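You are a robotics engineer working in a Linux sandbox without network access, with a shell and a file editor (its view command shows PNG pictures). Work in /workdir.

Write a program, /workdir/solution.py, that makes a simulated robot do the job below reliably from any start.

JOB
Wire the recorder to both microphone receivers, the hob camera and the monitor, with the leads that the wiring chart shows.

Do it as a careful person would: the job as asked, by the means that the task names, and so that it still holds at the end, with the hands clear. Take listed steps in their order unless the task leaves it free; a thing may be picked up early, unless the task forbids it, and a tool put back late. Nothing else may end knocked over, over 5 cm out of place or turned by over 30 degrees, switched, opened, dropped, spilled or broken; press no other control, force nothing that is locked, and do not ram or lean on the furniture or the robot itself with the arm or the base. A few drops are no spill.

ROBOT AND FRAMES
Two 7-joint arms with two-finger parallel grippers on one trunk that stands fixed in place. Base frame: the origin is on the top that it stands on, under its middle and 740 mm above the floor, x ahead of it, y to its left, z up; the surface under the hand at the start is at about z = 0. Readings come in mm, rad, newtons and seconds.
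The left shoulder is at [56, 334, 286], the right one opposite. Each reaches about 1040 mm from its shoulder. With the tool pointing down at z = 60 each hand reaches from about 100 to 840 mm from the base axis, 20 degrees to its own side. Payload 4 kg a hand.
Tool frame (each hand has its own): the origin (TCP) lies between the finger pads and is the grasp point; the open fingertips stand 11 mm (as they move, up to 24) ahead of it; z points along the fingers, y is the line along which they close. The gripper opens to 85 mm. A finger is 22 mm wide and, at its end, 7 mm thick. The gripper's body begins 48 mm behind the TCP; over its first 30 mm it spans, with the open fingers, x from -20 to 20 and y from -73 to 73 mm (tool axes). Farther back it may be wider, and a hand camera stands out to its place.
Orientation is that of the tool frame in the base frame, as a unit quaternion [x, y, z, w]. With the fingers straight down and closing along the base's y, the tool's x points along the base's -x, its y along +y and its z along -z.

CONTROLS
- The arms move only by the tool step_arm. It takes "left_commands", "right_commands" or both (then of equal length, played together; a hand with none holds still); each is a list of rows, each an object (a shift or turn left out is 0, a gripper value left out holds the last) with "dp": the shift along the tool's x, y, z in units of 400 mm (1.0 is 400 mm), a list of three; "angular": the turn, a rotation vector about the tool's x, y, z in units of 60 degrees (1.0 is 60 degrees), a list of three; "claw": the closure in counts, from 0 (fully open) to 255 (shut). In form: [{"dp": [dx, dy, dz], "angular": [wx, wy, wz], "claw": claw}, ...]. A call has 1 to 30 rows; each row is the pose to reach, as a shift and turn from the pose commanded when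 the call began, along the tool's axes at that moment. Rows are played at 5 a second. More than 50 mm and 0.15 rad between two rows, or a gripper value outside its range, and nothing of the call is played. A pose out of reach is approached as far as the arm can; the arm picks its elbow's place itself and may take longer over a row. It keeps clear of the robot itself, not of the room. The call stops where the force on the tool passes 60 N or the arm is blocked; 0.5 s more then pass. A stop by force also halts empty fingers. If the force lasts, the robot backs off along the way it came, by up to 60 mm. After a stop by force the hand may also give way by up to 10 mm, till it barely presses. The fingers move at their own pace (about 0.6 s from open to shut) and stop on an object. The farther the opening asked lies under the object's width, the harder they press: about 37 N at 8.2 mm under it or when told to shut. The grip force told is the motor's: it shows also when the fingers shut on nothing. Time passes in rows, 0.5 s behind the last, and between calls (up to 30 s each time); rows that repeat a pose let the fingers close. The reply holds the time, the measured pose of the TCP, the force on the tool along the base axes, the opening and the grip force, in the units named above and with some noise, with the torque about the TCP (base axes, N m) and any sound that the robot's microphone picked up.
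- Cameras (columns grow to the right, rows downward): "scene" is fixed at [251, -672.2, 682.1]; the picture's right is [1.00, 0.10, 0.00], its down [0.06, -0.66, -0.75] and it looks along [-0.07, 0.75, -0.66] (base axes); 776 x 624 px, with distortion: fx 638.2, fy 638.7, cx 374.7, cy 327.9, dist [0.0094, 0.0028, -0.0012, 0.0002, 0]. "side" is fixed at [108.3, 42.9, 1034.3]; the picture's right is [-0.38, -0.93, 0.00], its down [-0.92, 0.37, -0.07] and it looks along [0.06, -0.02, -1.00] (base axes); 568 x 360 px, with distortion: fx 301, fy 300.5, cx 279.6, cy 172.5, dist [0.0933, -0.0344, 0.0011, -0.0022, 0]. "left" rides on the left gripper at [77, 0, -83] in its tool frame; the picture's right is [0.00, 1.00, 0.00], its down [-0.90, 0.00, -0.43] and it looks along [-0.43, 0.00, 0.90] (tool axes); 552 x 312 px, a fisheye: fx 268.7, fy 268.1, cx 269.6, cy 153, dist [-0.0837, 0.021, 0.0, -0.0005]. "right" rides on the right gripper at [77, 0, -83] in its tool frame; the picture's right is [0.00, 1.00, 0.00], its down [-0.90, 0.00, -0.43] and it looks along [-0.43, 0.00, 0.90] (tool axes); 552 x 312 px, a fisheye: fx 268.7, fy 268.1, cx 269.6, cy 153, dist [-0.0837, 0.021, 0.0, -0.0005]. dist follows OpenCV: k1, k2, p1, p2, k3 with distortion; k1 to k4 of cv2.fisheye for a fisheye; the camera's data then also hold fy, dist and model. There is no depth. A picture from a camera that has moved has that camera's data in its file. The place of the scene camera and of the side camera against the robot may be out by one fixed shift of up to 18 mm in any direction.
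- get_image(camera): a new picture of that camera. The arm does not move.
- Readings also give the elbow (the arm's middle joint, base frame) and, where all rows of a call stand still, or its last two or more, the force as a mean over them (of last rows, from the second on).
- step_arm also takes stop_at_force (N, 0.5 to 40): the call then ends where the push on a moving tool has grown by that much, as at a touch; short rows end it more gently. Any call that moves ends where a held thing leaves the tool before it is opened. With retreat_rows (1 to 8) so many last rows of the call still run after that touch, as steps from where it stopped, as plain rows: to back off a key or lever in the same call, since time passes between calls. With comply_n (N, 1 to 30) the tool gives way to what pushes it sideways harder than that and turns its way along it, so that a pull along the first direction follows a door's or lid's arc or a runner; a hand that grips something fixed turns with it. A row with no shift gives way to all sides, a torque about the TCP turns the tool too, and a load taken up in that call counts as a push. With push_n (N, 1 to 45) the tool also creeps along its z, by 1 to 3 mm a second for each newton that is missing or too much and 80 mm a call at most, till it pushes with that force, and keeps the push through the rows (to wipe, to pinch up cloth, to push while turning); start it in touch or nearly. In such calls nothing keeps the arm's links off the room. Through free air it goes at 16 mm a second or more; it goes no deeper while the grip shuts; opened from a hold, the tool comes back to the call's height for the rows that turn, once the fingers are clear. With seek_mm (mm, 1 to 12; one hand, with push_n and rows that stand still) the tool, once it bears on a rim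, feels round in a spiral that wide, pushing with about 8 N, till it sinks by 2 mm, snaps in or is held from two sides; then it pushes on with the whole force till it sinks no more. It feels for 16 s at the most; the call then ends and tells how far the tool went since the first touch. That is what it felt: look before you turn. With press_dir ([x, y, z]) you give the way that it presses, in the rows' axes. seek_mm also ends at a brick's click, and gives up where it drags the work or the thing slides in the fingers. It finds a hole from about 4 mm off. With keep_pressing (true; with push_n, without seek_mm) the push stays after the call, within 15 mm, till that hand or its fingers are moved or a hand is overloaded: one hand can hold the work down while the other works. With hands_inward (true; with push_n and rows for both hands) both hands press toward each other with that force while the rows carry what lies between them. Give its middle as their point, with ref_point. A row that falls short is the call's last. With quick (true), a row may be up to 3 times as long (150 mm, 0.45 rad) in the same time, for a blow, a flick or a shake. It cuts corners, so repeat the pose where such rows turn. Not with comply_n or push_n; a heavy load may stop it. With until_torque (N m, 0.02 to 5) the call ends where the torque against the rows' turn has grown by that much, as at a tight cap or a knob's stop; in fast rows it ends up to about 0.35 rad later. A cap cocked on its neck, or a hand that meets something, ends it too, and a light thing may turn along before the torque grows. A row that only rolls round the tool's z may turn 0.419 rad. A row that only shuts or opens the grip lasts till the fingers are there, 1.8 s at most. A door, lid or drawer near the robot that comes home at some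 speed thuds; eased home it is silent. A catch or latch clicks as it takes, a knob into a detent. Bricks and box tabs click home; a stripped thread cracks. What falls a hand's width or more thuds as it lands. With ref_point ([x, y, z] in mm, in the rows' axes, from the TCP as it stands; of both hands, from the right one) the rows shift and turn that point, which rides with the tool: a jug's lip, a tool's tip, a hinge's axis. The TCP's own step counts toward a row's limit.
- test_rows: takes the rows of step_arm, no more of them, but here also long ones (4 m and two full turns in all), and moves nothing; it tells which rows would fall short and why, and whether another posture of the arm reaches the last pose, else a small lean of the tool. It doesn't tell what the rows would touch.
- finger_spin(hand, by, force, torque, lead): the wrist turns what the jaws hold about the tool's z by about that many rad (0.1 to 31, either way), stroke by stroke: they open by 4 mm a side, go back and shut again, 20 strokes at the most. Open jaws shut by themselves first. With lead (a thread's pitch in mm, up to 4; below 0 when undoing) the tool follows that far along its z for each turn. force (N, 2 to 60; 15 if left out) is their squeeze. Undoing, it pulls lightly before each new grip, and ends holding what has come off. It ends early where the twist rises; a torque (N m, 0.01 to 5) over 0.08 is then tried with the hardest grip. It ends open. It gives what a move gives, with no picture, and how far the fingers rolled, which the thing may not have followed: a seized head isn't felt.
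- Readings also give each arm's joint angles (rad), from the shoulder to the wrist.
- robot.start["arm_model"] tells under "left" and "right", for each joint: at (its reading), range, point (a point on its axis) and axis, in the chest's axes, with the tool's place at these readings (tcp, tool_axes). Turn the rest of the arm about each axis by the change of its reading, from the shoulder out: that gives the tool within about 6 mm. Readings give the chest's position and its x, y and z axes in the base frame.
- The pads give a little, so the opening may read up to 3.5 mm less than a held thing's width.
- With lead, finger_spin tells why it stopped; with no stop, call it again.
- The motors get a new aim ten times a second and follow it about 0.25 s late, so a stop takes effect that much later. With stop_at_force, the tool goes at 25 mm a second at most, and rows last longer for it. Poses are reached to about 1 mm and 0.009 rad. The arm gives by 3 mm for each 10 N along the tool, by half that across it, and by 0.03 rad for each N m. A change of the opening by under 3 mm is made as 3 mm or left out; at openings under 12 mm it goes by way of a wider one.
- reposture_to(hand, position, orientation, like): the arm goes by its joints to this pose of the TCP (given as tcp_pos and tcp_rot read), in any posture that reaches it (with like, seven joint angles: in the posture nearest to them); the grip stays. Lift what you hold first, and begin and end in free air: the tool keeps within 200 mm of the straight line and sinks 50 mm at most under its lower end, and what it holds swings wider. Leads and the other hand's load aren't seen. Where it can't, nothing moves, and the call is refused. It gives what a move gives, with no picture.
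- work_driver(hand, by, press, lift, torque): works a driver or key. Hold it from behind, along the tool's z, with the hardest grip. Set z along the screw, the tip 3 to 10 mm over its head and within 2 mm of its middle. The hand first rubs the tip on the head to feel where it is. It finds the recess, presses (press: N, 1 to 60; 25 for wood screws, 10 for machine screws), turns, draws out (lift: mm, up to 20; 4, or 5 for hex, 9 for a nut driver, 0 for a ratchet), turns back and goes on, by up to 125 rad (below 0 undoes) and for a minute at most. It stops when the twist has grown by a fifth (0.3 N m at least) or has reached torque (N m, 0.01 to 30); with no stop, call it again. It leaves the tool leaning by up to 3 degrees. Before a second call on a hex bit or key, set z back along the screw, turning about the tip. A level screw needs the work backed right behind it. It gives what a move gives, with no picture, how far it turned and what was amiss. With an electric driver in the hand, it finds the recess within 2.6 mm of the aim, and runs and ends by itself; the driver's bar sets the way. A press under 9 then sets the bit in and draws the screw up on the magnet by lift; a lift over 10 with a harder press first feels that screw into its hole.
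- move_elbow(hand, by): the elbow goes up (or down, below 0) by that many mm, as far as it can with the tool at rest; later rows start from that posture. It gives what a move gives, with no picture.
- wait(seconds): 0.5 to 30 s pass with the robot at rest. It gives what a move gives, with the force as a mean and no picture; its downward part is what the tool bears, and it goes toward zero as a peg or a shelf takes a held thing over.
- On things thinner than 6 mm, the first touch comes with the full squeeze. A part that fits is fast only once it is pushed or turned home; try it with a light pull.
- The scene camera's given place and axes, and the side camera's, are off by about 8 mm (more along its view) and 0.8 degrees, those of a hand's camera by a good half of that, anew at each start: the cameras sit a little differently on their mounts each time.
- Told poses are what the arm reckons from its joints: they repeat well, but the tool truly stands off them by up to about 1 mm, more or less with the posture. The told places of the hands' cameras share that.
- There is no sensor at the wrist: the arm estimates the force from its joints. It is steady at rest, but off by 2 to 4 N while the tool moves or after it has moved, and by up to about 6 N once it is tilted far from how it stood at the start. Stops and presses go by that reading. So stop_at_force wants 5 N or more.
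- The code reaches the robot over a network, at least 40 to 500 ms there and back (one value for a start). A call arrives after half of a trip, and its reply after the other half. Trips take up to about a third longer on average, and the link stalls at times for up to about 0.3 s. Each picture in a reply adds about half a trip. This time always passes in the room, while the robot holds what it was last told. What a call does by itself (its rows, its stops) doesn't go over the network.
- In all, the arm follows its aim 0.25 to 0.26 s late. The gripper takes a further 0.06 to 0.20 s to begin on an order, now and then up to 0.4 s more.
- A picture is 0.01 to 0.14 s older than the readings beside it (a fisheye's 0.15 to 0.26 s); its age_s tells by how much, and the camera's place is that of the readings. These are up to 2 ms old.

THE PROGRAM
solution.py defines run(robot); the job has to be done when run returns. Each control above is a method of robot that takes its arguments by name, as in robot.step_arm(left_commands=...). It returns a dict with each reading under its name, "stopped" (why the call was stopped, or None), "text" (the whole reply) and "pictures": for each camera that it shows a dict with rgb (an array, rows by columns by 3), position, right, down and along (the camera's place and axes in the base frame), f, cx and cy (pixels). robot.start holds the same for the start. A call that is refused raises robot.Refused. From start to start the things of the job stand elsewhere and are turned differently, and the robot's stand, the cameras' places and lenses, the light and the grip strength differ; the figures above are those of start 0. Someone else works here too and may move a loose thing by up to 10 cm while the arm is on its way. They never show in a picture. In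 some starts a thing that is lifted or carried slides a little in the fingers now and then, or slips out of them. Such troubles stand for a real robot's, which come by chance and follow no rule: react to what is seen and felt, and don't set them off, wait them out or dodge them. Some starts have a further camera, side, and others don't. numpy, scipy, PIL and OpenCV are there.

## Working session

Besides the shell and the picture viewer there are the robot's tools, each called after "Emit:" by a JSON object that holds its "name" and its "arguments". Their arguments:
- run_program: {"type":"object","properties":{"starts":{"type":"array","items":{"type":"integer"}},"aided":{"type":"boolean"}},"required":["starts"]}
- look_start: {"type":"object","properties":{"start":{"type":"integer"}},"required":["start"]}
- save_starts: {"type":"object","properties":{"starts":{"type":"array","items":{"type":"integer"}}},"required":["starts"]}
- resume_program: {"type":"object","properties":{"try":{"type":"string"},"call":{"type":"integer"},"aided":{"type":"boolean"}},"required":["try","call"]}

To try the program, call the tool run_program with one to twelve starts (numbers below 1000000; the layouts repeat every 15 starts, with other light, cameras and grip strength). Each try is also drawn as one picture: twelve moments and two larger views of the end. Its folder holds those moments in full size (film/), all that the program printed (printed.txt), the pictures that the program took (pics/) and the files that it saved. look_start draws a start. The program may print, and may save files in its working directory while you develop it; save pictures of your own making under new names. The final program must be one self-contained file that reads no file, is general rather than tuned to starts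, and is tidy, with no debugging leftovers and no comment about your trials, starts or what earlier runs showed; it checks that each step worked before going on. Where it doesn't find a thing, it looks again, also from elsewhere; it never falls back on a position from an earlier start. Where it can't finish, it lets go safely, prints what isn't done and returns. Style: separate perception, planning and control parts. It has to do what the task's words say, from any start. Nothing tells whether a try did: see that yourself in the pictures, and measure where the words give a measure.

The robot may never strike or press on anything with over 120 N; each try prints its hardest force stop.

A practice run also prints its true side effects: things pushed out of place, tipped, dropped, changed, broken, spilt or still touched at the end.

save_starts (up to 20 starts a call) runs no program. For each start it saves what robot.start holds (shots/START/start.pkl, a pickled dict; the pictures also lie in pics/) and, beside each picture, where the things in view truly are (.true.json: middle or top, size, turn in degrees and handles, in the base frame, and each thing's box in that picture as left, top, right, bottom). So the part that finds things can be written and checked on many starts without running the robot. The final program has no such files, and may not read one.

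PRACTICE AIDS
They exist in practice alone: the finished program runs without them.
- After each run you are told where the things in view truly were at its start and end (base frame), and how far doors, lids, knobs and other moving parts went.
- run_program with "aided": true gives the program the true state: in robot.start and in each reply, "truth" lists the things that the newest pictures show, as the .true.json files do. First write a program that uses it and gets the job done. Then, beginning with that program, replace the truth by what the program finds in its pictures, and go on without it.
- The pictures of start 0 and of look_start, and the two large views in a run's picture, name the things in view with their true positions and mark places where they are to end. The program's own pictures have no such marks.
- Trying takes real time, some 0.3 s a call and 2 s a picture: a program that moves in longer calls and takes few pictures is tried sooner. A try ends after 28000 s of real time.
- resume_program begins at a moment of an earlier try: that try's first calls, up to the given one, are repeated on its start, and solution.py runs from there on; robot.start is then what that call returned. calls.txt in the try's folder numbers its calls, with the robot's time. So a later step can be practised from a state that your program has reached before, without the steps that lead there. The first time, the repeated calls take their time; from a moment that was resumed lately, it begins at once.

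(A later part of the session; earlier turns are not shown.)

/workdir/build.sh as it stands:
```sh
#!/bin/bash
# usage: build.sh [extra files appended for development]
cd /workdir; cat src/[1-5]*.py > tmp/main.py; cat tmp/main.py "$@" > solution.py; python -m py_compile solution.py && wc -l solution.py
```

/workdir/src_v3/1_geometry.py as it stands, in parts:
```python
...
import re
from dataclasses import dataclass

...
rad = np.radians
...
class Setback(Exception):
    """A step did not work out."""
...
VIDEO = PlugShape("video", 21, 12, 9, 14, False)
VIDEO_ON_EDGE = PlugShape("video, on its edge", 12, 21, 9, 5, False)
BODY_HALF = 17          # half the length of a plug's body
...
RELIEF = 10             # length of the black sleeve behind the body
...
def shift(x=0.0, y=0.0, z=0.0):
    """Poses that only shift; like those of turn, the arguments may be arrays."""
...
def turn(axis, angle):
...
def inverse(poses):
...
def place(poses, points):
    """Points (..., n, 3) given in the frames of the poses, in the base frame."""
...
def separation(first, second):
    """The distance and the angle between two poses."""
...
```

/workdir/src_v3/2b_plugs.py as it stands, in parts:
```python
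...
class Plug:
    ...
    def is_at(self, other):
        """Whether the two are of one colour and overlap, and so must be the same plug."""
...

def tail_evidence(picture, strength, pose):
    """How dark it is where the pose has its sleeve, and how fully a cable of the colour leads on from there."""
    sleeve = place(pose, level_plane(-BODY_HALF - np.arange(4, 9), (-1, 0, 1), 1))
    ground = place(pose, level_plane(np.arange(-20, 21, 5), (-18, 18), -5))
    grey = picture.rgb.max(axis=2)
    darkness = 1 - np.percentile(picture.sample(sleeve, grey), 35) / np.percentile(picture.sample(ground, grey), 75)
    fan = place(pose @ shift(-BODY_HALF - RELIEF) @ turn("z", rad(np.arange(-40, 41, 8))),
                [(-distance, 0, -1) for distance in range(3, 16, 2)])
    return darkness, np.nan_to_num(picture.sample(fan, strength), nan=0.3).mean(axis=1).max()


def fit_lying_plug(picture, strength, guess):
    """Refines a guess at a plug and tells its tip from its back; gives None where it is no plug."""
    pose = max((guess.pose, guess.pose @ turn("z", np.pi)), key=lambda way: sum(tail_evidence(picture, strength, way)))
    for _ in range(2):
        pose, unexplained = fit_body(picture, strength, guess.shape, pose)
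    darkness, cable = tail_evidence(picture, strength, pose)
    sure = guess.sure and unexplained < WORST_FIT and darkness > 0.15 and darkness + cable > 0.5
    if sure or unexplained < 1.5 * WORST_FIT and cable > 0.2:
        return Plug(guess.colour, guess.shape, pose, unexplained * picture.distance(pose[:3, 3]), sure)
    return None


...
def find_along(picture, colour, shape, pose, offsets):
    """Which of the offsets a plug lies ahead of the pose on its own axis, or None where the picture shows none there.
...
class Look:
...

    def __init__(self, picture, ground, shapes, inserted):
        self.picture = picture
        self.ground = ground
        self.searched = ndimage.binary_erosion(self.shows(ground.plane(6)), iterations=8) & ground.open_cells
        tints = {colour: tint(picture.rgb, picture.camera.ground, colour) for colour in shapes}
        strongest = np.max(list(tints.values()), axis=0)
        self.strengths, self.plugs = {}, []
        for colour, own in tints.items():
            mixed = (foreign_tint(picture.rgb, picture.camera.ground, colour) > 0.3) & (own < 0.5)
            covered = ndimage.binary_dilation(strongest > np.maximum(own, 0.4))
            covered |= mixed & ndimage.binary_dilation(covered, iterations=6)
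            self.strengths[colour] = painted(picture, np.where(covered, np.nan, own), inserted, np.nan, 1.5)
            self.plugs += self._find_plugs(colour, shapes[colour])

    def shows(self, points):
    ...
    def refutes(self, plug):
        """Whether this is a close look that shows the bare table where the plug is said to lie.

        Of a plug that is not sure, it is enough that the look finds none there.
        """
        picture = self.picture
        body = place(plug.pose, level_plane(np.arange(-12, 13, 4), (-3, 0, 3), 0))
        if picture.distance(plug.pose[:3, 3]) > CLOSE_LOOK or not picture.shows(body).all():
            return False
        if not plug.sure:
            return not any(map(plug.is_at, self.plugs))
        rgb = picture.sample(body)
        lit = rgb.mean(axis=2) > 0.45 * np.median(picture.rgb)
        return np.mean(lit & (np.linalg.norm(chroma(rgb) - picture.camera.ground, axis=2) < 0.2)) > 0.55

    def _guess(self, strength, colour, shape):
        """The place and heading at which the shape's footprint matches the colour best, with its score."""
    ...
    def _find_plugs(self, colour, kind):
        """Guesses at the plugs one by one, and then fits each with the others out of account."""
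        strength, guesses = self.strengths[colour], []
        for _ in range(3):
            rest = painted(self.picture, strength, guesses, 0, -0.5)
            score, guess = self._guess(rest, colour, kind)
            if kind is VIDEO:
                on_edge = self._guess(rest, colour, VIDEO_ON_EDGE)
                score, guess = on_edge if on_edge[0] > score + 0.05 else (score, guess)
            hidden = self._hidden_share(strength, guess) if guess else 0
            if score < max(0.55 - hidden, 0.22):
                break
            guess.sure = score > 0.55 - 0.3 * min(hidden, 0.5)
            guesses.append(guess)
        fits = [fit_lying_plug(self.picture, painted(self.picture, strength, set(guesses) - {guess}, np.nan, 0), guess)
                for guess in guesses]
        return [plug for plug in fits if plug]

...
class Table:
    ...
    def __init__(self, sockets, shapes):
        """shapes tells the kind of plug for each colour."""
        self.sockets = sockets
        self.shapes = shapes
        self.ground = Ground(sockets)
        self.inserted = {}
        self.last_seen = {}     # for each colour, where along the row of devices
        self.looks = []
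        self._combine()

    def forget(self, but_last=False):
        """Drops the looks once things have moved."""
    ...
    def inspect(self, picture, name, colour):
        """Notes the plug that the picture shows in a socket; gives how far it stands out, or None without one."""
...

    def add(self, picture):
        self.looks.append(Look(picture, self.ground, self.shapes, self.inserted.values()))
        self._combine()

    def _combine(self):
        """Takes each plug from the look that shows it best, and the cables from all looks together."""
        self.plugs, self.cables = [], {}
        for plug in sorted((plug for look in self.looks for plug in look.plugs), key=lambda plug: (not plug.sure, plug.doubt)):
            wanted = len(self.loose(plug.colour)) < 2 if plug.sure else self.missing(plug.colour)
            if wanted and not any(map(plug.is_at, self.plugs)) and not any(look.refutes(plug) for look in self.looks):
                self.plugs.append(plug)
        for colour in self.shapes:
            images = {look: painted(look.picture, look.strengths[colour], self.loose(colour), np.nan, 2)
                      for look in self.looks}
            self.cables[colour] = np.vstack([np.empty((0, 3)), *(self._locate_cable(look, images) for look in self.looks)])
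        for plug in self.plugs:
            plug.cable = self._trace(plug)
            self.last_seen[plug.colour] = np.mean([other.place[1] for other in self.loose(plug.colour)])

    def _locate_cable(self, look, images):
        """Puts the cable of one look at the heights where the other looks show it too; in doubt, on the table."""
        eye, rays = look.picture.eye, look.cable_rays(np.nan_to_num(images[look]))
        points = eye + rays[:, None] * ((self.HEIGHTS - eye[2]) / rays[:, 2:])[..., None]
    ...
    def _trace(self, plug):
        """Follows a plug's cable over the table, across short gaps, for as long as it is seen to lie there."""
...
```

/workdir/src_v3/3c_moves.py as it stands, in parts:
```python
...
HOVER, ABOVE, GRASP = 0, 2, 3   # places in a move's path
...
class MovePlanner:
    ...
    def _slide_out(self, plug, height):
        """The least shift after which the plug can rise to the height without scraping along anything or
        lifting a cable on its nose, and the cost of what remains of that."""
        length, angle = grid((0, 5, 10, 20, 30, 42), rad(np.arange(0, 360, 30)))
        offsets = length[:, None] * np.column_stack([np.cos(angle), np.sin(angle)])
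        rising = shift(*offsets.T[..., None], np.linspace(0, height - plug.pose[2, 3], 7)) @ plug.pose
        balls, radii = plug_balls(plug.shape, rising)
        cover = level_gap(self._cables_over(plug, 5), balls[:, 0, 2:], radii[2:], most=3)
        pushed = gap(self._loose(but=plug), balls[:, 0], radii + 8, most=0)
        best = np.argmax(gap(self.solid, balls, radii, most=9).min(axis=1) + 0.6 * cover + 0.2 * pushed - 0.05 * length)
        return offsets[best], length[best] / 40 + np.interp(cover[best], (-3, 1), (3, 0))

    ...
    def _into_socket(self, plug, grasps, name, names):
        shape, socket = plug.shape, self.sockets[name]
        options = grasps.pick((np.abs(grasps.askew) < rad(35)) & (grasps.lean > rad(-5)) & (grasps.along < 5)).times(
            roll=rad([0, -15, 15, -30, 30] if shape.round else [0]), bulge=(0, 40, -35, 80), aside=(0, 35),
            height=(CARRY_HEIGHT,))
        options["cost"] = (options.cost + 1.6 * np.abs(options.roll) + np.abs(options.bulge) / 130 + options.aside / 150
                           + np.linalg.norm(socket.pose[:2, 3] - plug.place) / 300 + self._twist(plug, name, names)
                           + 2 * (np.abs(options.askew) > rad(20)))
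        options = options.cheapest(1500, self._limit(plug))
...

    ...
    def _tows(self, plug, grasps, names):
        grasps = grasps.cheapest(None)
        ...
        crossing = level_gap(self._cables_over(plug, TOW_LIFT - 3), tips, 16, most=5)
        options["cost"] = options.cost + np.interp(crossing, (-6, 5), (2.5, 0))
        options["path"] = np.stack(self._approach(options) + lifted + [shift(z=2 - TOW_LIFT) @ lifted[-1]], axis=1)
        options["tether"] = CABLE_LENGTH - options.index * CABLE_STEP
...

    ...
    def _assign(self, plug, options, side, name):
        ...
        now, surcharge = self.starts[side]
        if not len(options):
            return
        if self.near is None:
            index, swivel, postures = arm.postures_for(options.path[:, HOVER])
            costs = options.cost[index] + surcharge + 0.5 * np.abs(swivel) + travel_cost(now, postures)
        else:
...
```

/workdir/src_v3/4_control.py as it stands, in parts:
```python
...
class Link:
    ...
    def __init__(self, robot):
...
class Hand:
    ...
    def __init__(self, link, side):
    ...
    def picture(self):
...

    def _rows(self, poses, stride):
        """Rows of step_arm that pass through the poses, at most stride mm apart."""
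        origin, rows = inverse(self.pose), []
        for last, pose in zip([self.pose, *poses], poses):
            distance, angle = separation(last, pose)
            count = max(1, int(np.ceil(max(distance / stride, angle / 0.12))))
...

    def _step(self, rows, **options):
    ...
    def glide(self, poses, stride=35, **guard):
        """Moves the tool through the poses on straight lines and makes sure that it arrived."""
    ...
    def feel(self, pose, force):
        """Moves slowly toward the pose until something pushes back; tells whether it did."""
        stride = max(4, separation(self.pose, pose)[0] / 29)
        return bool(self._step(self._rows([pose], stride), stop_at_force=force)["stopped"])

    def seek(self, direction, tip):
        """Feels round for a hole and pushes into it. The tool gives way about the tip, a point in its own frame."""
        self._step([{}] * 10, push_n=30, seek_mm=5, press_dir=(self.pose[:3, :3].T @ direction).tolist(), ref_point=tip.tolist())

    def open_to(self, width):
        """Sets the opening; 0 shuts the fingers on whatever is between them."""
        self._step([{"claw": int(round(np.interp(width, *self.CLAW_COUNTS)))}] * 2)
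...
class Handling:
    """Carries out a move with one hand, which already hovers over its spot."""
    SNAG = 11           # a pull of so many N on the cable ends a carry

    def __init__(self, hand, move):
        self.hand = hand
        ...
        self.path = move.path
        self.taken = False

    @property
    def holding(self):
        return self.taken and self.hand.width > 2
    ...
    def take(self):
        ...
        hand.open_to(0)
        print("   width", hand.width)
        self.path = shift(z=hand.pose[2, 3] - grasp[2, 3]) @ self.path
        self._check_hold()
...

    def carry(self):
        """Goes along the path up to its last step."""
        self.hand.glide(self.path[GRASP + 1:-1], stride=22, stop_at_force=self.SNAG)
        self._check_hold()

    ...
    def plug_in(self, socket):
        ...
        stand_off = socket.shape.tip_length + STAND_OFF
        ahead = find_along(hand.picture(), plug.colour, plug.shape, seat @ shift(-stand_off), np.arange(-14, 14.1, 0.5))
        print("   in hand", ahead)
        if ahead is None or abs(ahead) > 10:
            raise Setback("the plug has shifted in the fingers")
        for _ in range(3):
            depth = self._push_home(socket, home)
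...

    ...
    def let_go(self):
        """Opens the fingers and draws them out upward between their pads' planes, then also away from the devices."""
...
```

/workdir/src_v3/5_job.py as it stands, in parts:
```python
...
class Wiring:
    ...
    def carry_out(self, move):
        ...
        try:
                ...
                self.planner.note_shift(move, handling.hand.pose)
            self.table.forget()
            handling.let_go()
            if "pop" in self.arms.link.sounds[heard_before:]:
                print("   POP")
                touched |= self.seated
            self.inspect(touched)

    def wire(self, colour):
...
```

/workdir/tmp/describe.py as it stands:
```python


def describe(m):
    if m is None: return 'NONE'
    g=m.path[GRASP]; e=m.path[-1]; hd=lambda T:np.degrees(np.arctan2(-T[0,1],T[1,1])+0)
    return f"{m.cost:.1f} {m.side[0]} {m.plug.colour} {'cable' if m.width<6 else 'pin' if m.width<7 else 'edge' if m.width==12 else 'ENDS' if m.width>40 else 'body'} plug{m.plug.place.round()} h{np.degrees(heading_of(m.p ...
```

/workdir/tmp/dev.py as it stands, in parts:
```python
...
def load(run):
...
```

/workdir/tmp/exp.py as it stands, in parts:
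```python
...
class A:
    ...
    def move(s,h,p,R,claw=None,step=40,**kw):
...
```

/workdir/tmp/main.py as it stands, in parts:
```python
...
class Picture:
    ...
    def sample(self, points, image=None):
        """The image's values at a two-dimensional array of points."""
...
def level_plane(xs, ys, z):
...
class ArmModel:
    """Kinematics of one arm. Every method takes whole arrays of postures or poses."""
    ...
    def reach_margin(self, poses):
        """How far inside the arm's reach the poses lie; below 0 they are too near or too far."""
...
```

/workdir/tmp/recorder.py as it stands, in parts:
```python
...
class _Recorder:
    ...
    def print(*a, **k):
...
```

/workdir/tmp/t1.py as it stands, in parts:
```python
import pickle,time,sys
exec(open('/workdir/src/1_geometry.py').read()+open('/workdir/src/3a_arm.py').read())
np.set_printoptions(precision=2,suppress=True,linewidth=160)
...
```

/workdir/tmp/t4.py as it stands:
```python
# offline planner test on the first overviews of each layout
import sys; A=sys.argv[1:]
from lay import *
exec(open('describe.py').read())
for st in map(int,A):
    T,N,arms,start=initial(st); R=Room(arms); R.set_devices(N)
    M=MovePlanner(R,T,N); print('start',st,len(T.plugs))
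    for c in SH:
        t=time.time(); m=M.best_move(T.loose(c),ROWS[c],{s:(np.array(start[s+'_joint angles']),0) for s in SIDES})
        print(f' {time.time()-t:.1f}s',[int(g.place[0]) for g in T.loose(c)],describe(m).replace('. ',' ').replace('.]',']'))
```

```bash
cd /workdir && python - <<'E'
import re
def sub(f,a,b,n=1):
    s=open(f).read(); assert s.count(a)==n,(f,a,s.count(a)); open(f,'w').write(s.replace(a,b))
f='src/2b_plugs.py'
# 1. both ends in view
sub(f,'''def fit_lying_plug(picture, strength, guess):
    """Refines a guess at a plug and tells its tip from its back; gives None where it is no plug."""
''','''def shows_ends(picture, pose, margin=0):
    """Whether the picture has both places in it where a plug's sleeve could be."""
    return picture.shows(place(pose, [(way * (BODY_HALF + RELIEF + margin), 0, 0) for way in (-1, 1)])).all()


def fit_lying_plug(picture, strength, guess):
    """Refines a guess at a plug and tells its tip from its back; gives None where it is no plug."""
    if not shows_ends(picture, guess.pose):
        return None
''')
sub(f,'''            return not any(map(plug.is_at, self.plugs))
''','''            return shows_ends(picture, plug.pose, margin=8) and not any(map(plug.is_at, self.plugs))
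''')
# 6. on-edge hint
sub(f,'''    def __init__(self, picture, ground, shapes, inserted):
        self.picture = picture
        self.ground = ground
''','''    def __init__(self, picture, ground, shapes, inserted, on_edge=()):
        """on_edge lists the plugs that the fingers have felt to stand on their edge."""
        self.picture = picture
        self.ground = ground
        self.on_edge = on_edge
''')
sub(f,'''                on_edge = self._guess(rest, colour, VIDEO_ON_EDGE)
                score, guess = on_edge if on_edge[0] > score + 0.05 else (score, guess)
''','''                edge_score, edge_guess = self._guess(rest, colour, VIDEO_ON_EDGE)
                if edge_score > score + 0.05 or edge_guess and any(map(edge_guess.is_at, self.on_edge)):
                    score, guess = max(score, edge_score), edge_guess
''')
sub(f,'''        self.last_seen = {}     # for each colour, where along the row of devices
''','''        self.last_seen = {}     # for each colour, where along the row of devices
        self.on_edge = []       # plugs that the fingers have felt to stand on their edge
''')
sub(f,'''self.shapes, self.inserted.values()))''','''self.shapes, self.inserted.values(), self.on_edge))''')
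sub(f,'''    def add(self, picture):
''','''    def note_width(self, plug, width):
        """Takes in how wide the fingers found a plug to be."""
        self.on_edge = [other for other in self.on_edge if not other.is_at(plug)]
        if plug.shape is VIDEO and abs(width - VIDEO_ON_EDGE.width) < 1.5:
            self.on_edge.append(plug)

    def add(self, picture):
''')
# 2. flip unsure
sub(f,'''            plug.cable = self._trace(plug)
''','''            plug.cable = self._trace(plug)
            if not plug.sure:
                reverse = replace(plug, pose=plug.pose @ turn("z", np.pi))
                if len(cable := self._trace(reverse)) > len(plug.cable) + 6:
                    plug.pose, plug.cable = reverse.pose, cable
''')
sub('src/1_geometry.py','from dataclasses import dataclass','from dataclasses import dataclass, replace')

f='src/3c_moves.py'
sub(f,'''                           + 2 * (np.abs(options.askew) > rad(20)))''','''                           + 2 * (np.abs(options.askew) > rad(20)) + 6 * (not plug.sure))''')
sub(f,'''np.interp(cover[best], (-3, 1), (3, 0))''','''np.interp(cover[best], (-3, 1), (8, 0))''')
sub(f,'''        options["cost"] = options.cost + np.interp(crossing, (-6, 5), (2.5, 0))
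''','''        options["cost"] = options.cost + np.interp(crossing, (-6, 5), (4, 0)) * (1 + np.maximum(-pull[:, 0], 0) / 50)
''')
sub(f,'''        if not len(options):
            return
        if self.near is None:
''','''        if not len(options):
            return
        options["cost"] = options.cost + np.interp(arm.reach_margin(options.path[:, GRASP:]).min(axis=1), (0, 20), (2, 0))
        if self.near is None:
''')

f='src/4_control.py'
sub(f,'''    def _rows(self, poses, stride):
        """Rows of step_arm that pass through the poses, at most stride mm apart."""
        origin, rows = inverse(self.pose), []
        for last, pose in zip([self.pose, *poses], poses):
''','''    def _rows(self, poses, stride, start=None):
        """Rows of step_arm that pass through the poses, at most stride mm apart."""
        start = self.pose if start is None else start
        origin, rows = inverse(start), []
        for last, pose in zip([start, *poses], poses):
''')
sub(f,'''        """Moves slowly toward the pose until something pushes back; tells whether it did."""
        stride = max(4, separation(self.pose, pose)[0] / 29)
        return bool(self._step(self._rows([pose], stride), stop_at_force=force)["stopped"])
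''','''        """Moves slowly toward the pose until something pushes back; tells whether it did.

        Where the tool falls short without a stop, its aim is taken back to where it is.
        """
        stride = max(4, separation(self.pose, pose)[0] / 29)
        stopped = self._step(self._rows([pose], stride), stop_at_force=force)["stopped"]
        if not stopped and separation(self.pose, pose)[0] > 5:
            self._step(self._rows([self.pose], 20, start=pose))
        return bool(stopped)
''')
sub(f,'''        self.taken = False

''','''        self.taken = False
        self.felt_width = 0

''')
sub(f,'''        print("   width", hand.width)
''','''        self.felt_width = hand.width
        print("   width", hand.width)
''')
sub(f,'''        self.hand.glide(self.path[GRASP + 1:-1], stride=22, stop_at_force=self.SNAG)
''','''        self.hand.glide(self.path[GRASP + 1:-1], stride=22, stop_at_force=self.UNPLUG if self.move.plug.socket else self.SNAG)
''')
sub(f,'''    SNAG = 11           # a pull of so many N on the cable ends a carry
''','''    SNAG = 11           # a pull of so many N on the cable ends a carry
    UNPLUG = 25         # and so many one that draws a plug out of its socket
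''')
sub(f,'''        ahead = find_along(hand.picture(), plug.colour, plug.shape, seat @ shift(-stand_off), np.arange(-14, 14.1, 0.5))
        print("   in hand", ahead)
        if ahead is None or abs(ahead) > 10:
            raise Setback("the plug has shifted in the fingers")
''','''        picture = hand.picture()
        ahead = find_along(picture, plug.colour, plug.shape, seat @ shift(-stand_off), np.arange(-14, 14.1, 0.5))
        print("   in hand", ahead)
        if ahead is None or abs(ahead) > 10:
            raise Setback("the plug has shifted in the fingers")
        if sleeve_darkness(picture, seat @ shift(ahead - stand_off)) < 0.1:
            raise Setback("the plug is back to front")
''')
f='src/2b_plugs.py'
sub(f,'''def tail_evidence(picture, strength, pose):
    """How dark it is where the pose has its sleeve, and how fully a cable of the colour leads on from there."""
    sleeve = place(pose, level_plane(-BODY_HALF - np.arange(4, 9), (-1, 0, 1), 1))
    ground = place(pose, level_plane(np.arange(-20, 21, 5), (-18, 18), -5))
    grey = picture.rgb.max(axis=2)
    darkness = 1 - np.percentile(picture.sample(sleeve, grey), 35) / np.percentile(picture.sample(ground, grey), 75)
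    fan = place(pose @ shift(-BODY_HALF - RELIEF) @ turn("z", rad(np.arange(-40, 41, 8))),
                [(-distance, 0, -1) for distance in range(3, 16, 2)])
    return darkness, np.nan_to_num(picture.sample(fan, strength), nan=0.3).mean(axis=1).max()
''','''def sleeve_darkness(picture, pose):
    """How much darker than its surroundings the place is where a plug at the pose has its sleeve."""
    sleeve = place(pose, level_plane(-BODY_HALF - np.arange(4, 9), (-1, 0, 1), 1))
    ground = place(pose, level_plane(np.arange(-20, 21, 5), (-18, 18), -5))
    grey = picture.rgb.max(axis=2)
    return 1 - np.percentile(picture.sample(sleeve, grey), 35) / (np.percentile(picture.sample(ground, grey), 75) + 1)


def tail_evidence(picture, strength, pose):
    """The sleeve's darkness, and how fully a cable of the colour leads on from there."""
    fan = place(pose @ shift(-BODY_HALF - RELIEF) @ turn("z", rad(np.arange(-40, 41, 8))),
                [(-distance, 0, -1) for distance in range(3, 16, 2)])
    return sleeve_darkness(picture, pose), np.nan_to_num(picture.sample(fan, strength), nan=0.3).mean(axis=1).max()
''')
f='src/5_job.py'
sub(f,'''            self.table.forget()
            handling.let_go()
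            if "pop" in self.arms.link.sounds[heard_before:]:
                print("   POP")
                touched |= self.seated
            self.inspect(touched)
''','''            self.table.note_width(move.plug, handling.felt_width)
            self.table.forget()
            self._withdraw(handling)
            if "pop" in self.arms.link.sounds[heard_before:]:
                print("   POP")
                touched |= set(self.table.inserted)
            self.inspect(touched)

    @staticmethod
    def _withdraw(handling):
        try:
            handling.let_go()
        except Setback as setback:
            print(f"On letting go, {setback}.")
''')
E
cd tmp; python t39.py 025_start57 025_start58 025_start71 025_start66 2>&1 | cut -c1-400; python - <<'E'
from dev import *
s=load('025_start58')[0][2]; a=ArmModel(s,'right'); print(a.limits, a.upper_arm,a.forearm)
E
```

```text
start57 83b 0.68 0.87 | 112b 0.70 0.90 | 139r 0.74 0.93 | 166r 0.79 0.94 | 223y 0.79 1.00 | 292y 0.65 0.91 | 321g 0.65 0.88 | 349g 0.78 0.90
start58 79b 0.77 0.82 | 146b 0.82 0.89 | 176r 0.73 0.90 | 206r 0.67 0.88 | 255y 0.70 0.94 | 310y 0.76 1.05 | 359g 0.78 0.90 | 388g 0.72 0.88
start71 98b 0.83 0.90 | 172b 0.68 0.93 | 231r 0.80 0.93 | 296r 0.67 0.89 | 338y 0.80 0.92 | 398y 0.57 0.88 | 486g 0.72 0.86 | 530g -0.45 0.02 | 579g 0.60 0.32 | 740g 0.64 0.61 | 787g 0.64 0.61 | 905g 1.00 0.00 | 1378g 0.64 0.08
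start66 154b 0.85 0.95 | 183b 0.69 0.92 | 222r 0.89 1.01 | 281r 0.76 0.95 | 346y 0.67 0.57 | 382y 0.70 0.57 | 422g 0.80 0.95 | 456g 0.77 0.88
[[-3.05  3.05]
 [-2.2   2.2 ]
 [-3.05  3.05]
 [ 0.03  2.53]
 [-3.05  3.05]
 [-2.04  2.04]
 [-3.05  3.05]] 420.7682760702527 314.41432670797724
```

```bash
cd /workdir/tmp && sed -e 's/src_v2/src_v3/g' -e "s/out=\[('NEW .*/out=[('LOST ' if o.sure else 'lostglimpse ')+f(o)+str(p.project(o.pose[:3,3]).round()) for o in was if not any(g.is_at(o) and g.sure>=o.sure for g in new)]/" t36.py > t40.py && (timeout 560 python t40.py 025_start57 025_start71:300-700 025_start63 | cut -c1-220)
```

```text
start57 44 LOST y21[254, -122]h111d214[251.  10.]
start57 120 LOST r15[250, -4]h-52d212[210.  12.]
start57 283 LOST g21[143, -94]h101d288[410. 171.]
025_start57 total 119
start71 389 LOST g21[105, 145]h75d197[339.  30.]
start71 477 lostglimpse g21[104, 144]h77d247[342. 184.]
start71 518 LOST g21[105, 144]h-107d187[236.  15.]
start71 569 lostglimpse g21[246, 238]h-180d221[268. 163.]
start71 613 LOST g21[240, 227]h-64d230[267. 165.]
025_start71 total 73
start63 42 LOST y21[257, -133]h111d212[243.  21.]
start63 50 LOST g21[156, -16]h62d297[453.  13.]
start63 127 LOST b15[315, 176]h-18d569[445. 176.]
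start63 137 LOST g21[111, -1]h60d303[40. 47.]
start63 159 LOST b15[314, 175]h-22d455[326. 181.]
start63 168 LOST b15[313, 173]h-23d518[127. 177.]
start63 210 LOST g21[112, -1]h62d309[30. 68.]
025_start63 total 161
```

```bash
cd /workdir/tmp && timeout 560 python t4.py 0 1 2 5 8 11 | cut -c1-200
```

```text
start 0 8
 0.8s [71, 114] 1.9 r red body plug[114 106] h-115 spot[116 110] hand-115 tilt5 open28 -> CHEF h0
 0.4s [234, 192] 2.3 r blue body plug[235 183] h-88 spot[235 187] hand-88 tilt0 open28 -> HOST h0
 0.3s [255, 206] 3.0 l yellow body plug[255   3] h91 spot[255  -1] hand91 tilt5 open34 -> CAMERA h0
 0.3s [122, 90] 2.0 l green body plug[123 -81] h128 spot[125 -84] hand128 tilt10 open34 -> MONITOR h0
start 1 8
 1.8s [99, 145] 2.0 r red body plug[145 166] h-107 spot[146 169] hand-107 tilt5 open28 -> CHEF h-0
 0.3s [297, 249] 2.5 r blue body plug[298 144] h-84 spot[297 148] hand-84 tilt0 open28 -> HOST h-0
 0.3s [223, 178] 2.2 l yellow body plug[224  15] h107 spot[225  11] hand107 tilt5 open34 -> CAMERA h-0
 0.3s [154, 112] 1.9 l green body plug[ 154 -175] h120 spot[ 156 -178] hand120 tilt5 open34 -> MONITOR h-0
start 2 8
 0.4s [141, 94] 3.5 r red body plug[141  -8] h-85 spot[141  -4] hand-85 tilt5 open28 -> CHEF h0
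 0.8s [233, 281] 2.0 r blue body plug[282 141] h-86 spot[282 145] hand-86 tilt5 open28 -> HOST h0
 0.3s [244, 200] 2.0 l yellow body plug[244 -48] h114 spot[246 -52] hand114 tilt5 open34 -> CAMERA h0
 0.3s [125, 83] 1.7 l green body plug[ 125 -108] h120 spot[ 127 -111] hand120 tilt10 open34 -> MONITOR h0
start 5 6
 0.5s [132, 86] 3.0 l red body plug[132 490] h-71 spot[132 492] hand-71 tilt20 open28 -> CHEF h-0
 0.3s [300, 256] 4.0 l blue body plug[300 443] h-116 spot[302 447] hand-101 tilt5 open35 -> HOST h-0
 0.6s [183, 232] 2.6 r yellow body plug[232 314] h96 spot[232 311] hand-84 tilt-15 open34 -> CAMERA h180
 0.0s [] NONE
start 8 8
 0.4s [141, 92] 3.4 l red body plug[141 446] h-88 spot[141 444] hand-88 tilt30 open28 -> CHEF h0
 0.7s [190, 230] 3.0 l blue body plug[230 453] h-57 spot[231 452] hand-57 tilt30 open28 -> HOST h0
 0.3s [257, 215] 2.4 r yellow body plug[258 188] h116 spot[259 184] hand-64 tilt-10 open34 -> CAMERA h-180
 0.3s [210, 170] 1.4 r green body plug[211 285] h57 spot[211 285] hand57 tilt20 open34 -> MONITOR h0
start 11 8
 0.5s [156, 109] 2.8 l red body plug[156 492] h-104 spot[157 495] hand-104 tilt15 open28 -> CHEF h0
 1.0s [249, 292] 4.7 l blue body plug[292 413] h-68 spot[292 415] hand-68 tilt20 open28 -> HOST h0
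 0.3s [195, 149] 2.0 r yellow body plug[196 289] h77 spot[196 289] hand77 tilt20 open34 -> CAMERA h0
 0.3s [153, 106] 3.2 r green body plug[153 125] h75 spot[151 118] hand75 tilt15 open29 -> MONITOR h0
```

```bash
cd /workdir && ./build.sh tmp/describe.py tmp/recorder.py && rm -rf src_v4 && cp -r src src_v4
```

```text
2331 solution.py
```

Emit:
{"name": "run_program", "arguments": {"starts": [60,61,62,65,68,86,72,73,74,78,79,81]}}

```text
start 60: the program ran to its end; ended at 671 s after 358 calls; force stops 0; side effects: none; picture: runs/026_start60/film.png
truly, at the start (base frame, mm): blue lead middle [192.0, 316.0, 4.0]; blue jack plug middle [234.0, 172.0, 8.0], turned -178.0 degrees; blue jack plug middle [192.0, 154.0, 8.0], turned -175.0 degrees; red lead middle [153.0, 249.0, 3.0]; red jack plug middle [109.0, 97.0, 8.0], turned 155.0 degrees; red jack plug middle [66.0, 118.0, 8.0], turned 156.0 degrees; yellow lead middle [224.0, -139.0, 5.0]; yellow video plug middle [254.0, 4.0, 6.0], turned 0.0 degrees; yellow video plug middle [206.0, 9.0, 6.0], turned -7.0 degrees; green lead middle [191.0, -208.0, 3.0]; green video plug middle [120.0, -81.0, 6.0], turned 38.0 degrees; green video plug middle [87.0, -103.0, 6.0], turned 35.0 degrees; wiring chart middle [613.0, -50.0, 178.0], turned -94.0 degrees
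truly, at the end (base frame, mm): blue lead middle [184.0, 202.0, 19.0]; blue jack plug middle [313.0, 345.0, 42.0], turned -90.0 degrees; blue jack plug middle [313.0, 39.0, 42.0], turned -90.0 degrees; red lead middle [162.0, 158.0, 20.0]; red jack plug middle [313.0, 225.0, 42.0], turned -90.0 degrees; red jack plug middle [313.0, 87.0, 42.0], turned -90.0 degrees; yellow lead middle [184.0, -173.0, 21.0]; yellow video plug middle [302.0, -310.0, 42.0], turned -90.0 degrees; yellow video plug middle [302.0, -9.0, 42.0], turned -90.0 degrees; green lead middle [161.0, -127.0, 22.0]; green video plug middle [302.0, -185.0, 42.0], turned -90.0 degrees; green video plug middle [302.0, -57.0, 42.0], turned -90.0 degrees; press handle middle [380.0, 710.0, 12.0], turned -90.0 degrees; press spindle middle [380.0, 870.0, 56.0], turned -90.0 degrees
[358] All four leads are plugged in at both ends.

start 61: the program ran to its end; ended at 808 s after 385 calls; force stops 0; side effects: none; picture: runs/026_start61/film.png
truly, at the start (base frame, mm): blue lead middle [258.0, 286.0, 3.0]; blue jack plug middle [299.0, 133.0, 8.0], turned -174.0 degrees; blue jack plug middle [251.0, 128.0, 8.0], turned -174.0 degrees; red lead middle [166.0, 311.0, 3.0]; red jack plug middle [142.0, 155.0, 8.0], turned 163.0 degrees; red jack plug middle [96.0, 169.0, 8.0], turned 163.0 degrees; yellow lead middle [242.0, -130.0, 3.0]; yellow video plug middle [223.0, 16.0, 6.0], turned 17.0 degrees; yellow video plug middle [177.0, 2.0, 6.0], turned 17.0 degrees; green lead middle [204.0, -311.0, 3.0]; green video plug middle [152.0, -173.0, 6.0], turned 30.0 degrees; green video plug middle [111.0, -197.0, 6.0], turned 30.0 degrees; wiring chart middle [632.0, -51.0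, 178.0], turned -89.0 degrees
truly, at the end (base frame, mm): blue lead middle [182.0, 192.0, 21.0]; blue jack plug middle [313.0, 345.0, 42.0], turned -90.0 degrees; blue jack plug middle [313.0, 39.0, 42.0], turned -90.0 degrees; red lead middle [163.0, 166.0, 17.0]; red jack plug middle [313.0, 225.0, 42.0], turned -90.0 degrees; red jack plug middle [313.0, 87.0, 42.0], turned -90.0 degrees; yellow lead middle [248.0, -190.0, 23.0]; yellow video plug middle [302.0, -310.0, 43.0], turned -90.0 degrees; yellow video plug middle [302.0, -10.0, 43.0], turned -89.0 degrees; green lead middle [161.0, -126.0, 20.0]; green video plug middle [302.0, -185.0, 41.0], turned -90.0 degrees; green video plug middle [302.0, -57.0, 42.0], turned -90.0 degrees
[385] All four leads are plugged in at both ends.

start 62: the program ran to its end; ended at 1135 s after 533 calls; force stops 0; side effects: none; picture: runs/026_start62/film.png
truly, at the start (base frame, mm): blue lead middle [246.0, 285.0, 3.0]; blue jack plug middle [282.0, 131.0, 8.0], turned -176.0 degrees; blue jack plug middle [234.0, 128.0, 8.0], turned -176.0 degrees; red lead middle [103.0, 135.0, 3.0]; red jack plug middle [142.0, -17.0, 8.0], turned -174.0 degrees; red jack plug middle [95.0, -22.0, 8.0], turned -174.0 degrees; yellow lead middle [265.0, -191.0, 3.0]; yellow video plug middle [242.0, -44.0, 6.0], turned 25.0 degrees; yellow video plug middle [199.0, -64.0, 6.0], turned 25.0 degrees; green lead middle [175.0, -243.0, 3.0]; green video plug middle [124.0, -105.0, 6.0], turned 30.0 degrees; green video plug middle [82.0, -129.0, 6.0], turned 30.0 degrees; wiring chart middle [607.0, 3.0, 178.0], turned -85.0 degrees
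truly, at the end (base frame, mm): blue lead middle [182.0, 193.0, 20.0]; blue jack plug middle [313.0, 345.0, 42.0], turned -90.0 degrees; blue jack plug middle [313.0, 39.0, 42.0], turned -90.0 degrees; red lead middle [162.0, 158.0, 19.0]; red jack plug middle [313.0, 225.0, 42.0], turned -90.0 degrees; red jack plug middle [313.0, 87.0, 42.0], turned -90.0 degrees; yellow lead middle [280.0, -165.0, 19.0]; yellow video plug middle [302.0, -9.0, 41.0], turned -90.0 degrees; yellow video plug middle [303.0, -310.0, 42.0], turned -90.0 degrees; green lead middle [161.0, -123.0, 20.0]; green video plug middle [303.0, -185.0, 42.0], turned -90.0 degrees; green video plug middle [302.0, -57.0, 42.0], turned -90.0 degrees; press handle middle [380.0, 710.0, 12.0], turned -90.0 degrees; press spindle middle [380.0, 870.0, 56.0], turned -90.0 degrees
[246] The yellow lead: the plug did not go home.
[268] The yellow lead: the fingers hold 23.7 mm instead of 21.0 mm.
[299] The yellow lead: the fingers hold 23.7 mm instead of 21.0 mm.
[331] The yellow lead: the fingers hold 23.7 mm instead of 21.0 mm.
[359] The yellow lead: the fingers hold 23.7 mm instead of 21.0 mm.
[389] The yellow lead: the fingers hold 23.7 mm instead of 21.0 mm.
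[533] All four leads are plugged in at both ends.

start 65: the program ran to its end; ended at 991 s after 443 calls; force stops 0; side effects: none; picture: runs/026_start65/film.png
truly, at the start (base frame, mm): blue lead middle [294.0, 595.0, 3.0]; blue jack plug middle [293.0, 435.0, 8.0], turned 154.0 degrees; blue jack plug middle [250.0, 456.0, 8.0], turned 154.0 degrees; red lead middle [61.0, 622.0, 3.0]; red jack plug middle [134.0, 482.0, 8.0], turned -161.0 degrees; red jack plug middle [89.0, 467.0, 8.0], turned -161.0 degrees; yellow lead middle [220.0, 170.0, 3.0]; yellow video plug middle [230.0, 317.0, 6.0], turned 6.0 degrees; yellow video plug middle [182.0, 312.0, 6.0], turned 6.0 degrees; green lead middle [117.0, 90.0, 3.0]; green video plug middle [120.0, 237.0, 6.0], turned 9.0 degrees; green video plug middle [72.0, 230.0, 6.0], turned 9.0 degrees; wiring chart middle [605.0, 251.0, 178.0], turned -72.0 degrees
truly, at the end (base frame, mm): blue lead middle [185.0, 482.0, 21.0]; blue jack plug middle [313.0, 645.0, 42.0], turned -90.0 degrees; blue jack plug middle [313.0, 339.0, 42.0], turned -90.0 degrees; red lead middle [162.0, 465.0, 19.0]; red jack plug middle [313.0, 525.0, 42.0], turned -90.0 degrees; red jack plug middle [313.0, 387.0, 42.0], turned -90.0 degrees; yellow lead middle [180.0, 139.0, 20.0]; yellow video plug middle [302.0, -10.0, 42.0], turned -91.0 degrees; yellow video plug middle [302.0, 291.0, 42.0], turned -90.0 degrees; green lead middle [161.0, 176.0, 21.0]; green video plug middle [302.0, 115.0, 42.0], turned -90.0 degrees; green video plug middle [302.0, 243.0, 42.0], turned -90.0 degrees
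[443] All four leads are plugged in at both ends.

start 68: the program ran to its end; ended at 1029 s after 500 calls; force stops 0; side effects: none; picture: runs/026_start68/film.png
truly, at the start (base frame, mm): blue lead middle [154.0, 580.0, 7.0]; blue jack plug middle [237.0, 446.0, 7.0], turned 33.0 degrees; blue jack plug middle [194.0, 435.0, 8.0], turned 12.0 degrees; red lead middle [120.0, 591.0, 4.0]; red jack plug middle [143.0, 438.0, 7.0], turned -178.0 degrees; red jack plug middle [94.0, 433.0, 7.0], turned -178.0 degrees; yellow lead middle [276.0, 44.0, 3.0]; yellow video plug middle [256.0, 193.0, 6.0], turned 27.0 degrees; yellow video plug middle [213.0, 171.0, 6.0], turned 27.0 degrees; green lead middle [112.0, 178.0, 3.0]; green video plug middle [211.0, 287.0, 6.0], turned -33.0 degrees; green video plug middle [171.0, 313.0, 6.0], turned -33.0 degrees; wiring chart middle [604.0, 220.0, 178.0], turned -96.0 degrees
truly, at the end (base frame, mm): blue lead middle [207.0, 492.0, 27.0]; blue jack plug middle [313.0, 645.0, 42.0], turned 90.0 degrees; blue jack plug middle [313.0, 339.0, 42.0], turned 90.0 degrees; red lead middle [161.0, 459.0, 22.0]; red jack plug middle [313.0, 525.0, 42.0], turned -90.0 degrees; red jack plug middle [313.0, 387.0, 42.0], turned -90.0 degrees; yellow lead middle [181.0, 145.0, 21.0]; yellow video plug middle [302.0, -10.0, 42.0], turned -91.0 degrees; yellow video plug middle [302.0, 291.0, 42.0], turned -89.0 degrees; green lead middle [161.0, 177.0, 21.0]; green video plug middle [302.0, 115.0, 42.0], turned -90.0 degrees; green video plug middle [302.0, 243.0, 43.0], turned -90.0 degrees
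[500] All four leads are plugged in at both ends.

start 86: the program ran to its end; ended at 1169 s after 564 calls; force stops 0; side effects: none; picture: runs/026_start86/film.png
truly, at the start (base frame, mm): blue lead middle [210.0, 534.0, 3.0]; blue jack plug middle [297.0, 404.0, 8.0], turned -158.0 degrees; blue jack plug middle [254.0, 381.0, 8.0], turned -154.0 degrees; red lead middle [176.0, 641.0, 4.0]; red jack plug middle [155.0, 483.0, 8.0], turned 166.0 degrees; red jack plug middle [108.0, 500.0, 8.0], turned 166.0 degrees; yellow lead middle [187.0, 156.0, 3.0]; yellow video plug middle [197.0, 292.0, 6.0], turned -12.0 degrees; yellow video plug middle [150.0, 302.0, 6.0], turned -12.0 degrees; green lead middle [95.0, -4.0, 3.0]; green video plug middle [154.0, 131.0, 6.0], turned -14.0 degrees; green video plug middle [108.0, 142.0, 6.0], turned -14.0 degrees; wiring chart middle [602.0, 414.0, 178.0], turned -93.0 degrees
truly, at the end (base frame, mm): blue lead middle [183.0, 492.0, 20.0]; blue jack plug middle [313.0, 645.0, 42.0], turned -90.0 degrees; blue jack plug middle [313.0, 339.0, 42.0], turned -90.0 degrees; red lead middle [162.0, 458.0, 19.0]; red jack plug middle [313.0, 525.0, 42.0], turned -90.0 degrees; red jack plug middle [313.0, 387.0, 42.0], turned -90.0 degrees; yellow lead middle [182.0, 133.0, 24.0]; yellow video plug middle [302.0, -10.0, 42.0], turned -91.0 degrees; yellow video plug middle [302.0, 291.0, 42.0], turned -90.0 degrees; green lead middle [163.0, 166.0, 18.0]; green video plug middle [302.0, 115.0, 42.0], turned -90.0 degrees; green video plug middle [302.0, 243.0, 42.0], turned -90.0 degrees
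[250] The red lead: the plug did not go home.
[564] All four leads are plugged in at both ends.

start 72: the program ran to its end; ended at 772 s after 386 calls; force stops 0; side effects: none; picture: runs/026_start72/film.png
truly, at the start (base frame, mm): blue lead middle [280.0, 240.0, 3.0]; blue jack plug middle [258.0, 81.0, 8.0], turned 152.0 degrees; blue jack plug middle [215.0, 103.0, 8.0], turned 152.0 degrees; red lead middle [141.0, 96.0, 3.0]; red jack plug middle [256.0, -12.0, 8.0], turned -142.0 degrees; red jack plug middle [218.0, -42.0, 8.0], turned -142.0 degrees; yellow lead middle [292.0, -257.0, 3.0]; yellow video plug middle [298.0, -106.0, 6.0], turned 20.0 degrees; yellow video plug middle [252.0, -122.0, 6.0], turned 20.0 degrees; green lead middle [148.0, -242.0, 3.0]; green video plug middle [142.0, -95.0, 6.0], turned 12.0 degrees; green video plug middle [95.0, -105.0, 6.0], turned 12.0 degrees; wiring chart middle [604.0, 53.0, 178.0], turned -95.0 degrees
truly, at the end (base frame, mm): blue lead middle [182.0, 189.0, 19.0]; blue jack plug middle [313.0, 345.0, 42.0], turned -90.0 degrees; blue jack plug middle [313.0, 39.0, 42.0], turned -90.0 degrees; red lead middle [162.0, 158.0, 19.0]; red jack plug middle [313.0, 225.0, 42.0], turned -90.0 degrees; red jack plug middle [313.0, 87.0, 42.0], turned -90.0 degrees; yellow lead middle [198.0, -166.0, 24.0]; yellow video plug middle [302.0, -310.0, 42.0], turned -90.0 degrees; yellow video plug middle [302.0, -9.0, 42.0], turned -89.0 degrees; green lead middle [184.0, -153.0, 24.0]; green video plug middle [302.0, -185.0, 42.0], turned -90.0 degrees; green video plug middle [302.0, -57.0, 42.0], turned -90.0 degrees; press handle middle [380.0, 710.0, 12.0], turned -90.0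 degrees; press spindle middle [380.0, 870.0, 56.0], turned -90.0 degrees
[386] All four leads are plugged in at both ends.

start 73: the program ran to its end; ended at 743 s after 340 calls; force stops 0; side effects: none; picture: runs/026_start73/film.png
truly, at the start (base frame, mm): blue lead middle [202.0, 238.0, 5.0]; blue jack plug middle [256.0, 99.0, 7.0], turned -176.0 degrees; blue jack plug middle [206.0, 73.0, 7.0], turned -171.0 degrees; red lead middle [155.0, 249.0, 4.0]; red jack plug middle [110.0, 98.0, 7.0], turned 160.0 degrees; red jack plug middle [68.0, 118.0, 7.0], turned 154.0 degrees; yellow lead middle [262.0, -185.0, 3.0]; yellow video plug middle [261.0, -35.0, 6.0], turned 16.0 degrees; yellow video plug middle [215.0, -49.0, 6.0], turned 16.0 degrees; green lead middle [184.0, -171.0, 3.0]; green video plug middle [165.0, -24.0, 6.0], turned 17.0 degrees; green video plug middle [119.0, -38.0, 6.0], turned 17.0 degrees; wiring chart middle [575.0, -31.0, 178.0], turned -90.0 degrees
truly, at the end (base frame, mm): blue lead middle [220.0, 218.0, 25.0]; blue jack plug middle [313.0, 345.0, 42.0], turned -90.0 degrees; blue jack plug middle [313.0, 39.0, 42.0], turned -90.0 degrees; red lead middle [166.0, 181.0, 22.0]; red jack plug middle [313.0, 225.0, 42.0], turned -90.0 degrees; red jack plug middle [313.0, 87.0, 42.0], turned -90.0 degrees; yellow lead middle [182.0, -171.0, 21.0]; yellow video plug middle [302.0, -310.0, 42.0], turned -91.0 degrees; yellow video plug middle [302.0, -10.0, 42.0], turned -87.0 degrees; green lead middle [161.0, -124.0, 21.0]; green video plug middle [303.0, -185.0, 42.0], turned -90.0 degrees; green video plug middle [303.0, -57.0, 42.0], turned -90.0 degrees; press handle middle [380.0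, 710.0, 12.0], turned -90.0 degrees
[340] All four leads are plugged in at both ends.

start 74: the program ran to its end; ended at 1193 s after 616 calls; force stops 0; side effects: none; picture: runs/026_start74/film.png
truly, at the start (base frame, mm): blue lead middle [286.0, 117.0, 4.0]; blue jack plug middle [290.0, -43.0, 8.0], turned 160.0 degrees; blue jack plug middle [245.0, -26.0, 8.0], turned 160.0 degrees; red lead middle [255.0, 255.0, 3.0]; red jack plug middle [275.0, 99.0, 8.0], turned 179.0 degrees; red jack plug middle [227.0, 100.0, 8.0], turned 179.0 degrees; yellow lead middle [243.0, -272.0, 3.0]; yellow video plug middle [291.0, -132.0, 6.0], turned -9.0 degrees; yellow video plug middle [244.0, -125.0, 6.0], turned -9.0 degrees; green lead middle [73.0, -162.0, 3.0]; green video plug middle [150.0, -36.0, 6.0], turned -22.0 degrees; green video plug middle [105.0, -18.0, 6.0], turned -22.0 degrees; wiring chart middle [618.0, 26.0, 178.0], turned -88.0 degrees
truly, at the end (base frame, mm): blue lead middle [231.0, 186.0, 34.0]; blue jack plug middle [313.0, 345.0, 42.0], turned -90.0 degrees; blue jack plug middle [313.0, 39.0, 42.0], turned -90.0 degrees; red lead middle [176.0, 185.0, 20.0]; red jack plug middle [313.0, 225.0, 42.0], turned -90.0 degrees; red jack plug middle [313.0, 87.0, 42.0], turned -90.0 degrees; yellow lead middle [180.0, -160.0, 20.0]; yellow video plug middle [302.0, -309.0, 42.0], turned -92.0 degrees; yellow video plug middle [302.0, -9.0, 42.0], turned -90.0 degrees; green lead middle [161.0, -109.0, 21.0]; green video plug middle [302.0, -185.0, 43.0], turned -90.0 degrees; green video plug middle [302.0, -57.0, 41.0], turned -90.0 degrees; press handle middle [380.0, 710.0, 12.0], turned -90.0 degrees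; press spindle middle [380.0, 870.0, 56.0], turned -90.0 degrees
[153] The red lead: the fingers hold 7.2 mm instead of 4.6 mm.
[616] All four leads are plugged in at both ends.

start 78: the program ran to its end; ended at 840 s after 383 calls; force stops 0; side effects: none; picture: runs/026_start78/film.png
truly, at the start (base frame, mm): blue lead middle [284.0, 242.0, 3.0]; blue jack plug middle [302.0, 86.0, 8.0], turned 178.0 degrees; blue jack plug middle [254.0, 88.0, 8.0], turned 178.0 degrees; red lead middle [192.0, 276.0, 3.0]; red jack plug middle [146.0, 125.0, 8.0], turned 154.0 degrees; red jack plug middle [103.0, 146.0, 8.0], turned 154.0 degrees; yellow lead middle [273.0, -279.0, 3.0]; yellow video plug middle [255.0, -131.0, 6.0], turned 21.0 degrees; yellow video plug middle [210.0, -148.0, 6.0], turned 21.0 degrees; green lead middle [66.0, -135.0, 3.0]; green video plug middle [155.0, -17.0, 6.0], turned -28.0 degrees; green video plug middle [113.0, 5.0, 6.0], turned -28.0 degrees; wiring chart middle [615.0, 15.0, 178.0], turned -108.0 degrees
truly, at the end (base frame, mm): blue lead middle [182.0, 191.0, 21.0]; blue jack plug middle [313.0, 345.0, 42.0], turned -90.0 degrees; blue jack plug middle [313.0, 39.0, 42.0], turned -90.0 degrees; red lead middle [164.0, 169.0, 17.0]; red jack plug middle [313.0, 225.0, 42.0], turned -90.0 degrees; red jack plug middle [313.0, 87.0, 42.0], turned -90.0 degrees; yellow lead middle [180.0, -158.0, 21.0]; yellow video plug middle [303.0, -310.0, 42.0], turned -91.0 degrees; yellow video plug middle [302.0, -9.0, 43.0], turned -89.0 degrees; green lead middle [161.0, -123.0, 21.0]; green video plug middle [302.0, -185.0, 42.0], turned -90.0 degrees; green video plug middle [302.0, -57.0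, 42.0], turned -90.0 degrees; press handle middle [380.0, 710.0, 12.0], turned -90.0 degrees; press spindle middle [380.0, 870.0, 56.0], turned -90.0 degrees
[383] All four leads are plugged in at both ends.

start 79: the program ran to its end; ended at 716 s after 365 calls; force stops 0; side effects: none; picture: runs/026_start79/film.png
truly, at the start (base frame, mm): blue lead middle [280.0, 272.0, 3.0]; blue jack plug middle [250.0, 114.0, 8.0], turned 145.0 degrees; blue jack plug middle [211.0, 142.0, 8.0], turned 145.0 degrees; red lead middle [76.0, 141.0, 3.0]; red jack plug middle [131.0, -7.0, 8.0], turned -168.0 degrees; red jack plug middle [85.0, -16.0, 8.0], turned -168.0 degrees; yellow lead middle [296.0, -121.0, 34.0]; yellow video plug middle [264.0, 17.0, 6.0], turned 35.0 degrees; yellow video plug middle [224.0, -10.0, 6.0], turned 35.0 degrees; green lead middle [192.0, -297.0, 3.0]; green video plug middle [172.0, -151.0, 6.0], turned 17.0 degrees; green video plug middle [126.0, -166.0, 6.0], turned 17.0 degrees; wiring chart middle [619.0, 113.0, 178.0], turned -91.0 degrees
truly, at the end (base frame, mm): blue lead middle [183.0, 188.0, 18.0]; blue jack plug middle [313.0, 345.0, 42.0], turned -90.0 degrees; blue jack plug middle [313.0, 39.0, 42.0], turned -90.0 degrees; red lead middle [172.0, 154.0, 20.0]; red jack plug middle [313.0, 87.0, 42.0], turned -90.0 degrees; red jack plug middle [313.0, 225.0, 42.0], turned -90.0 degrees; yellow lead middle [213.0, -168.0, 42.0]; yellow video plug middle [303.0, -310.0, 42.0], turned -91.0 degrees; yellow video plug middle [302.0, -9.0, 42.0], turned 90.0 degrees; green lead middle [161.0, -124.0, 23.0]; green video plug middle [302.0, -185.0, 41.0], turned -90.0 degrees; green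 video plug middle [302.0, -57.0, 43.0], turned -90.0 degrees; press handle middle [380.0, 710.0, 12.0], turned -90.0 degrees; press spindle middle [380.0, 870.0, 56.0], turned -90.0 degrees
[49] No look with the right hand: no free way for the right arm.
[365] All four leads are plugged in at both ends.

start 81: the program ran to its end; ended at 1240 s after 559 calls; force stops 1, the hardest at 60 N; side effects: none; picture: runs/026_start81/film.png
truly, at the start (base frame, mm): blue lead middle [287.0, 547.0, 3.0]; blue jack plug middle [283.0, 387.0, 8.0], turned 162.0 degrees; blue jack plug middle [237.0, 402.0, 8.0], turned 162.0 degrees; red lead middle [102.0, 593.0, 3.0]; red jack plug middle [115.0, 436.0, 8.0], turned 176.0 degrees; red jack plug middle [67.0, 440.0, 8.0], turned 176.0 degrees; yellow lead middle [312.0, 138.0, 34.0]; yellow video plug middle [289.0, 271.0, 6.0], turned 21.0 degrees; yellow video plug middle [244.0, 254.0, 6.0], turned 21.0 degrees; green lead middle [172.0, 43.0, 3.0]; green video plug middle [168.0, 191.0, 6.0], turned 11.0 degrees; green video plug middle [121.0, 181.0, 6.0], turned 11.0 degrees; wiring chart middle [594.0, 253.0, 178.0], turned -101.0 degrees
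truly, at the end (base frame, mm): blue lead middle [198.0, 494.0, 29.0]; blue jack plug middle [313.0, 339.0, 42.0], turned -90.0 degrees; blue jack plug middle [313.0, 645.0, 42.0], turned -90.0 degrees; red lead middle [161.0, 459.0, 21.0]; red jack plug middle [313.0, 525.0, 42.0], turned -90.0 degrees; red jack plug middle [313.0, 387.0, 42.0], turned -90.0 degrees; yellow lead middle [274.0, 119.0, 34.0]; yellow video plug middle [302.0, -10.0, 43.0], turned -89.0 degrees; yellow video plug middle [302.0, 291.0, 42.0], turned -90.0 degrees; green lead middle [161.0, 176.0, 20.0]; green video plug middle [302.0, 115.0, 42.0], turned -90.0 degrees; green video plug middle [302.0, 243.0, 42.0], turned -90.0 degrees
[155] The blue lead: something lies in the place that was to be free.
[559] All four leads are plugged in at both ends.
```

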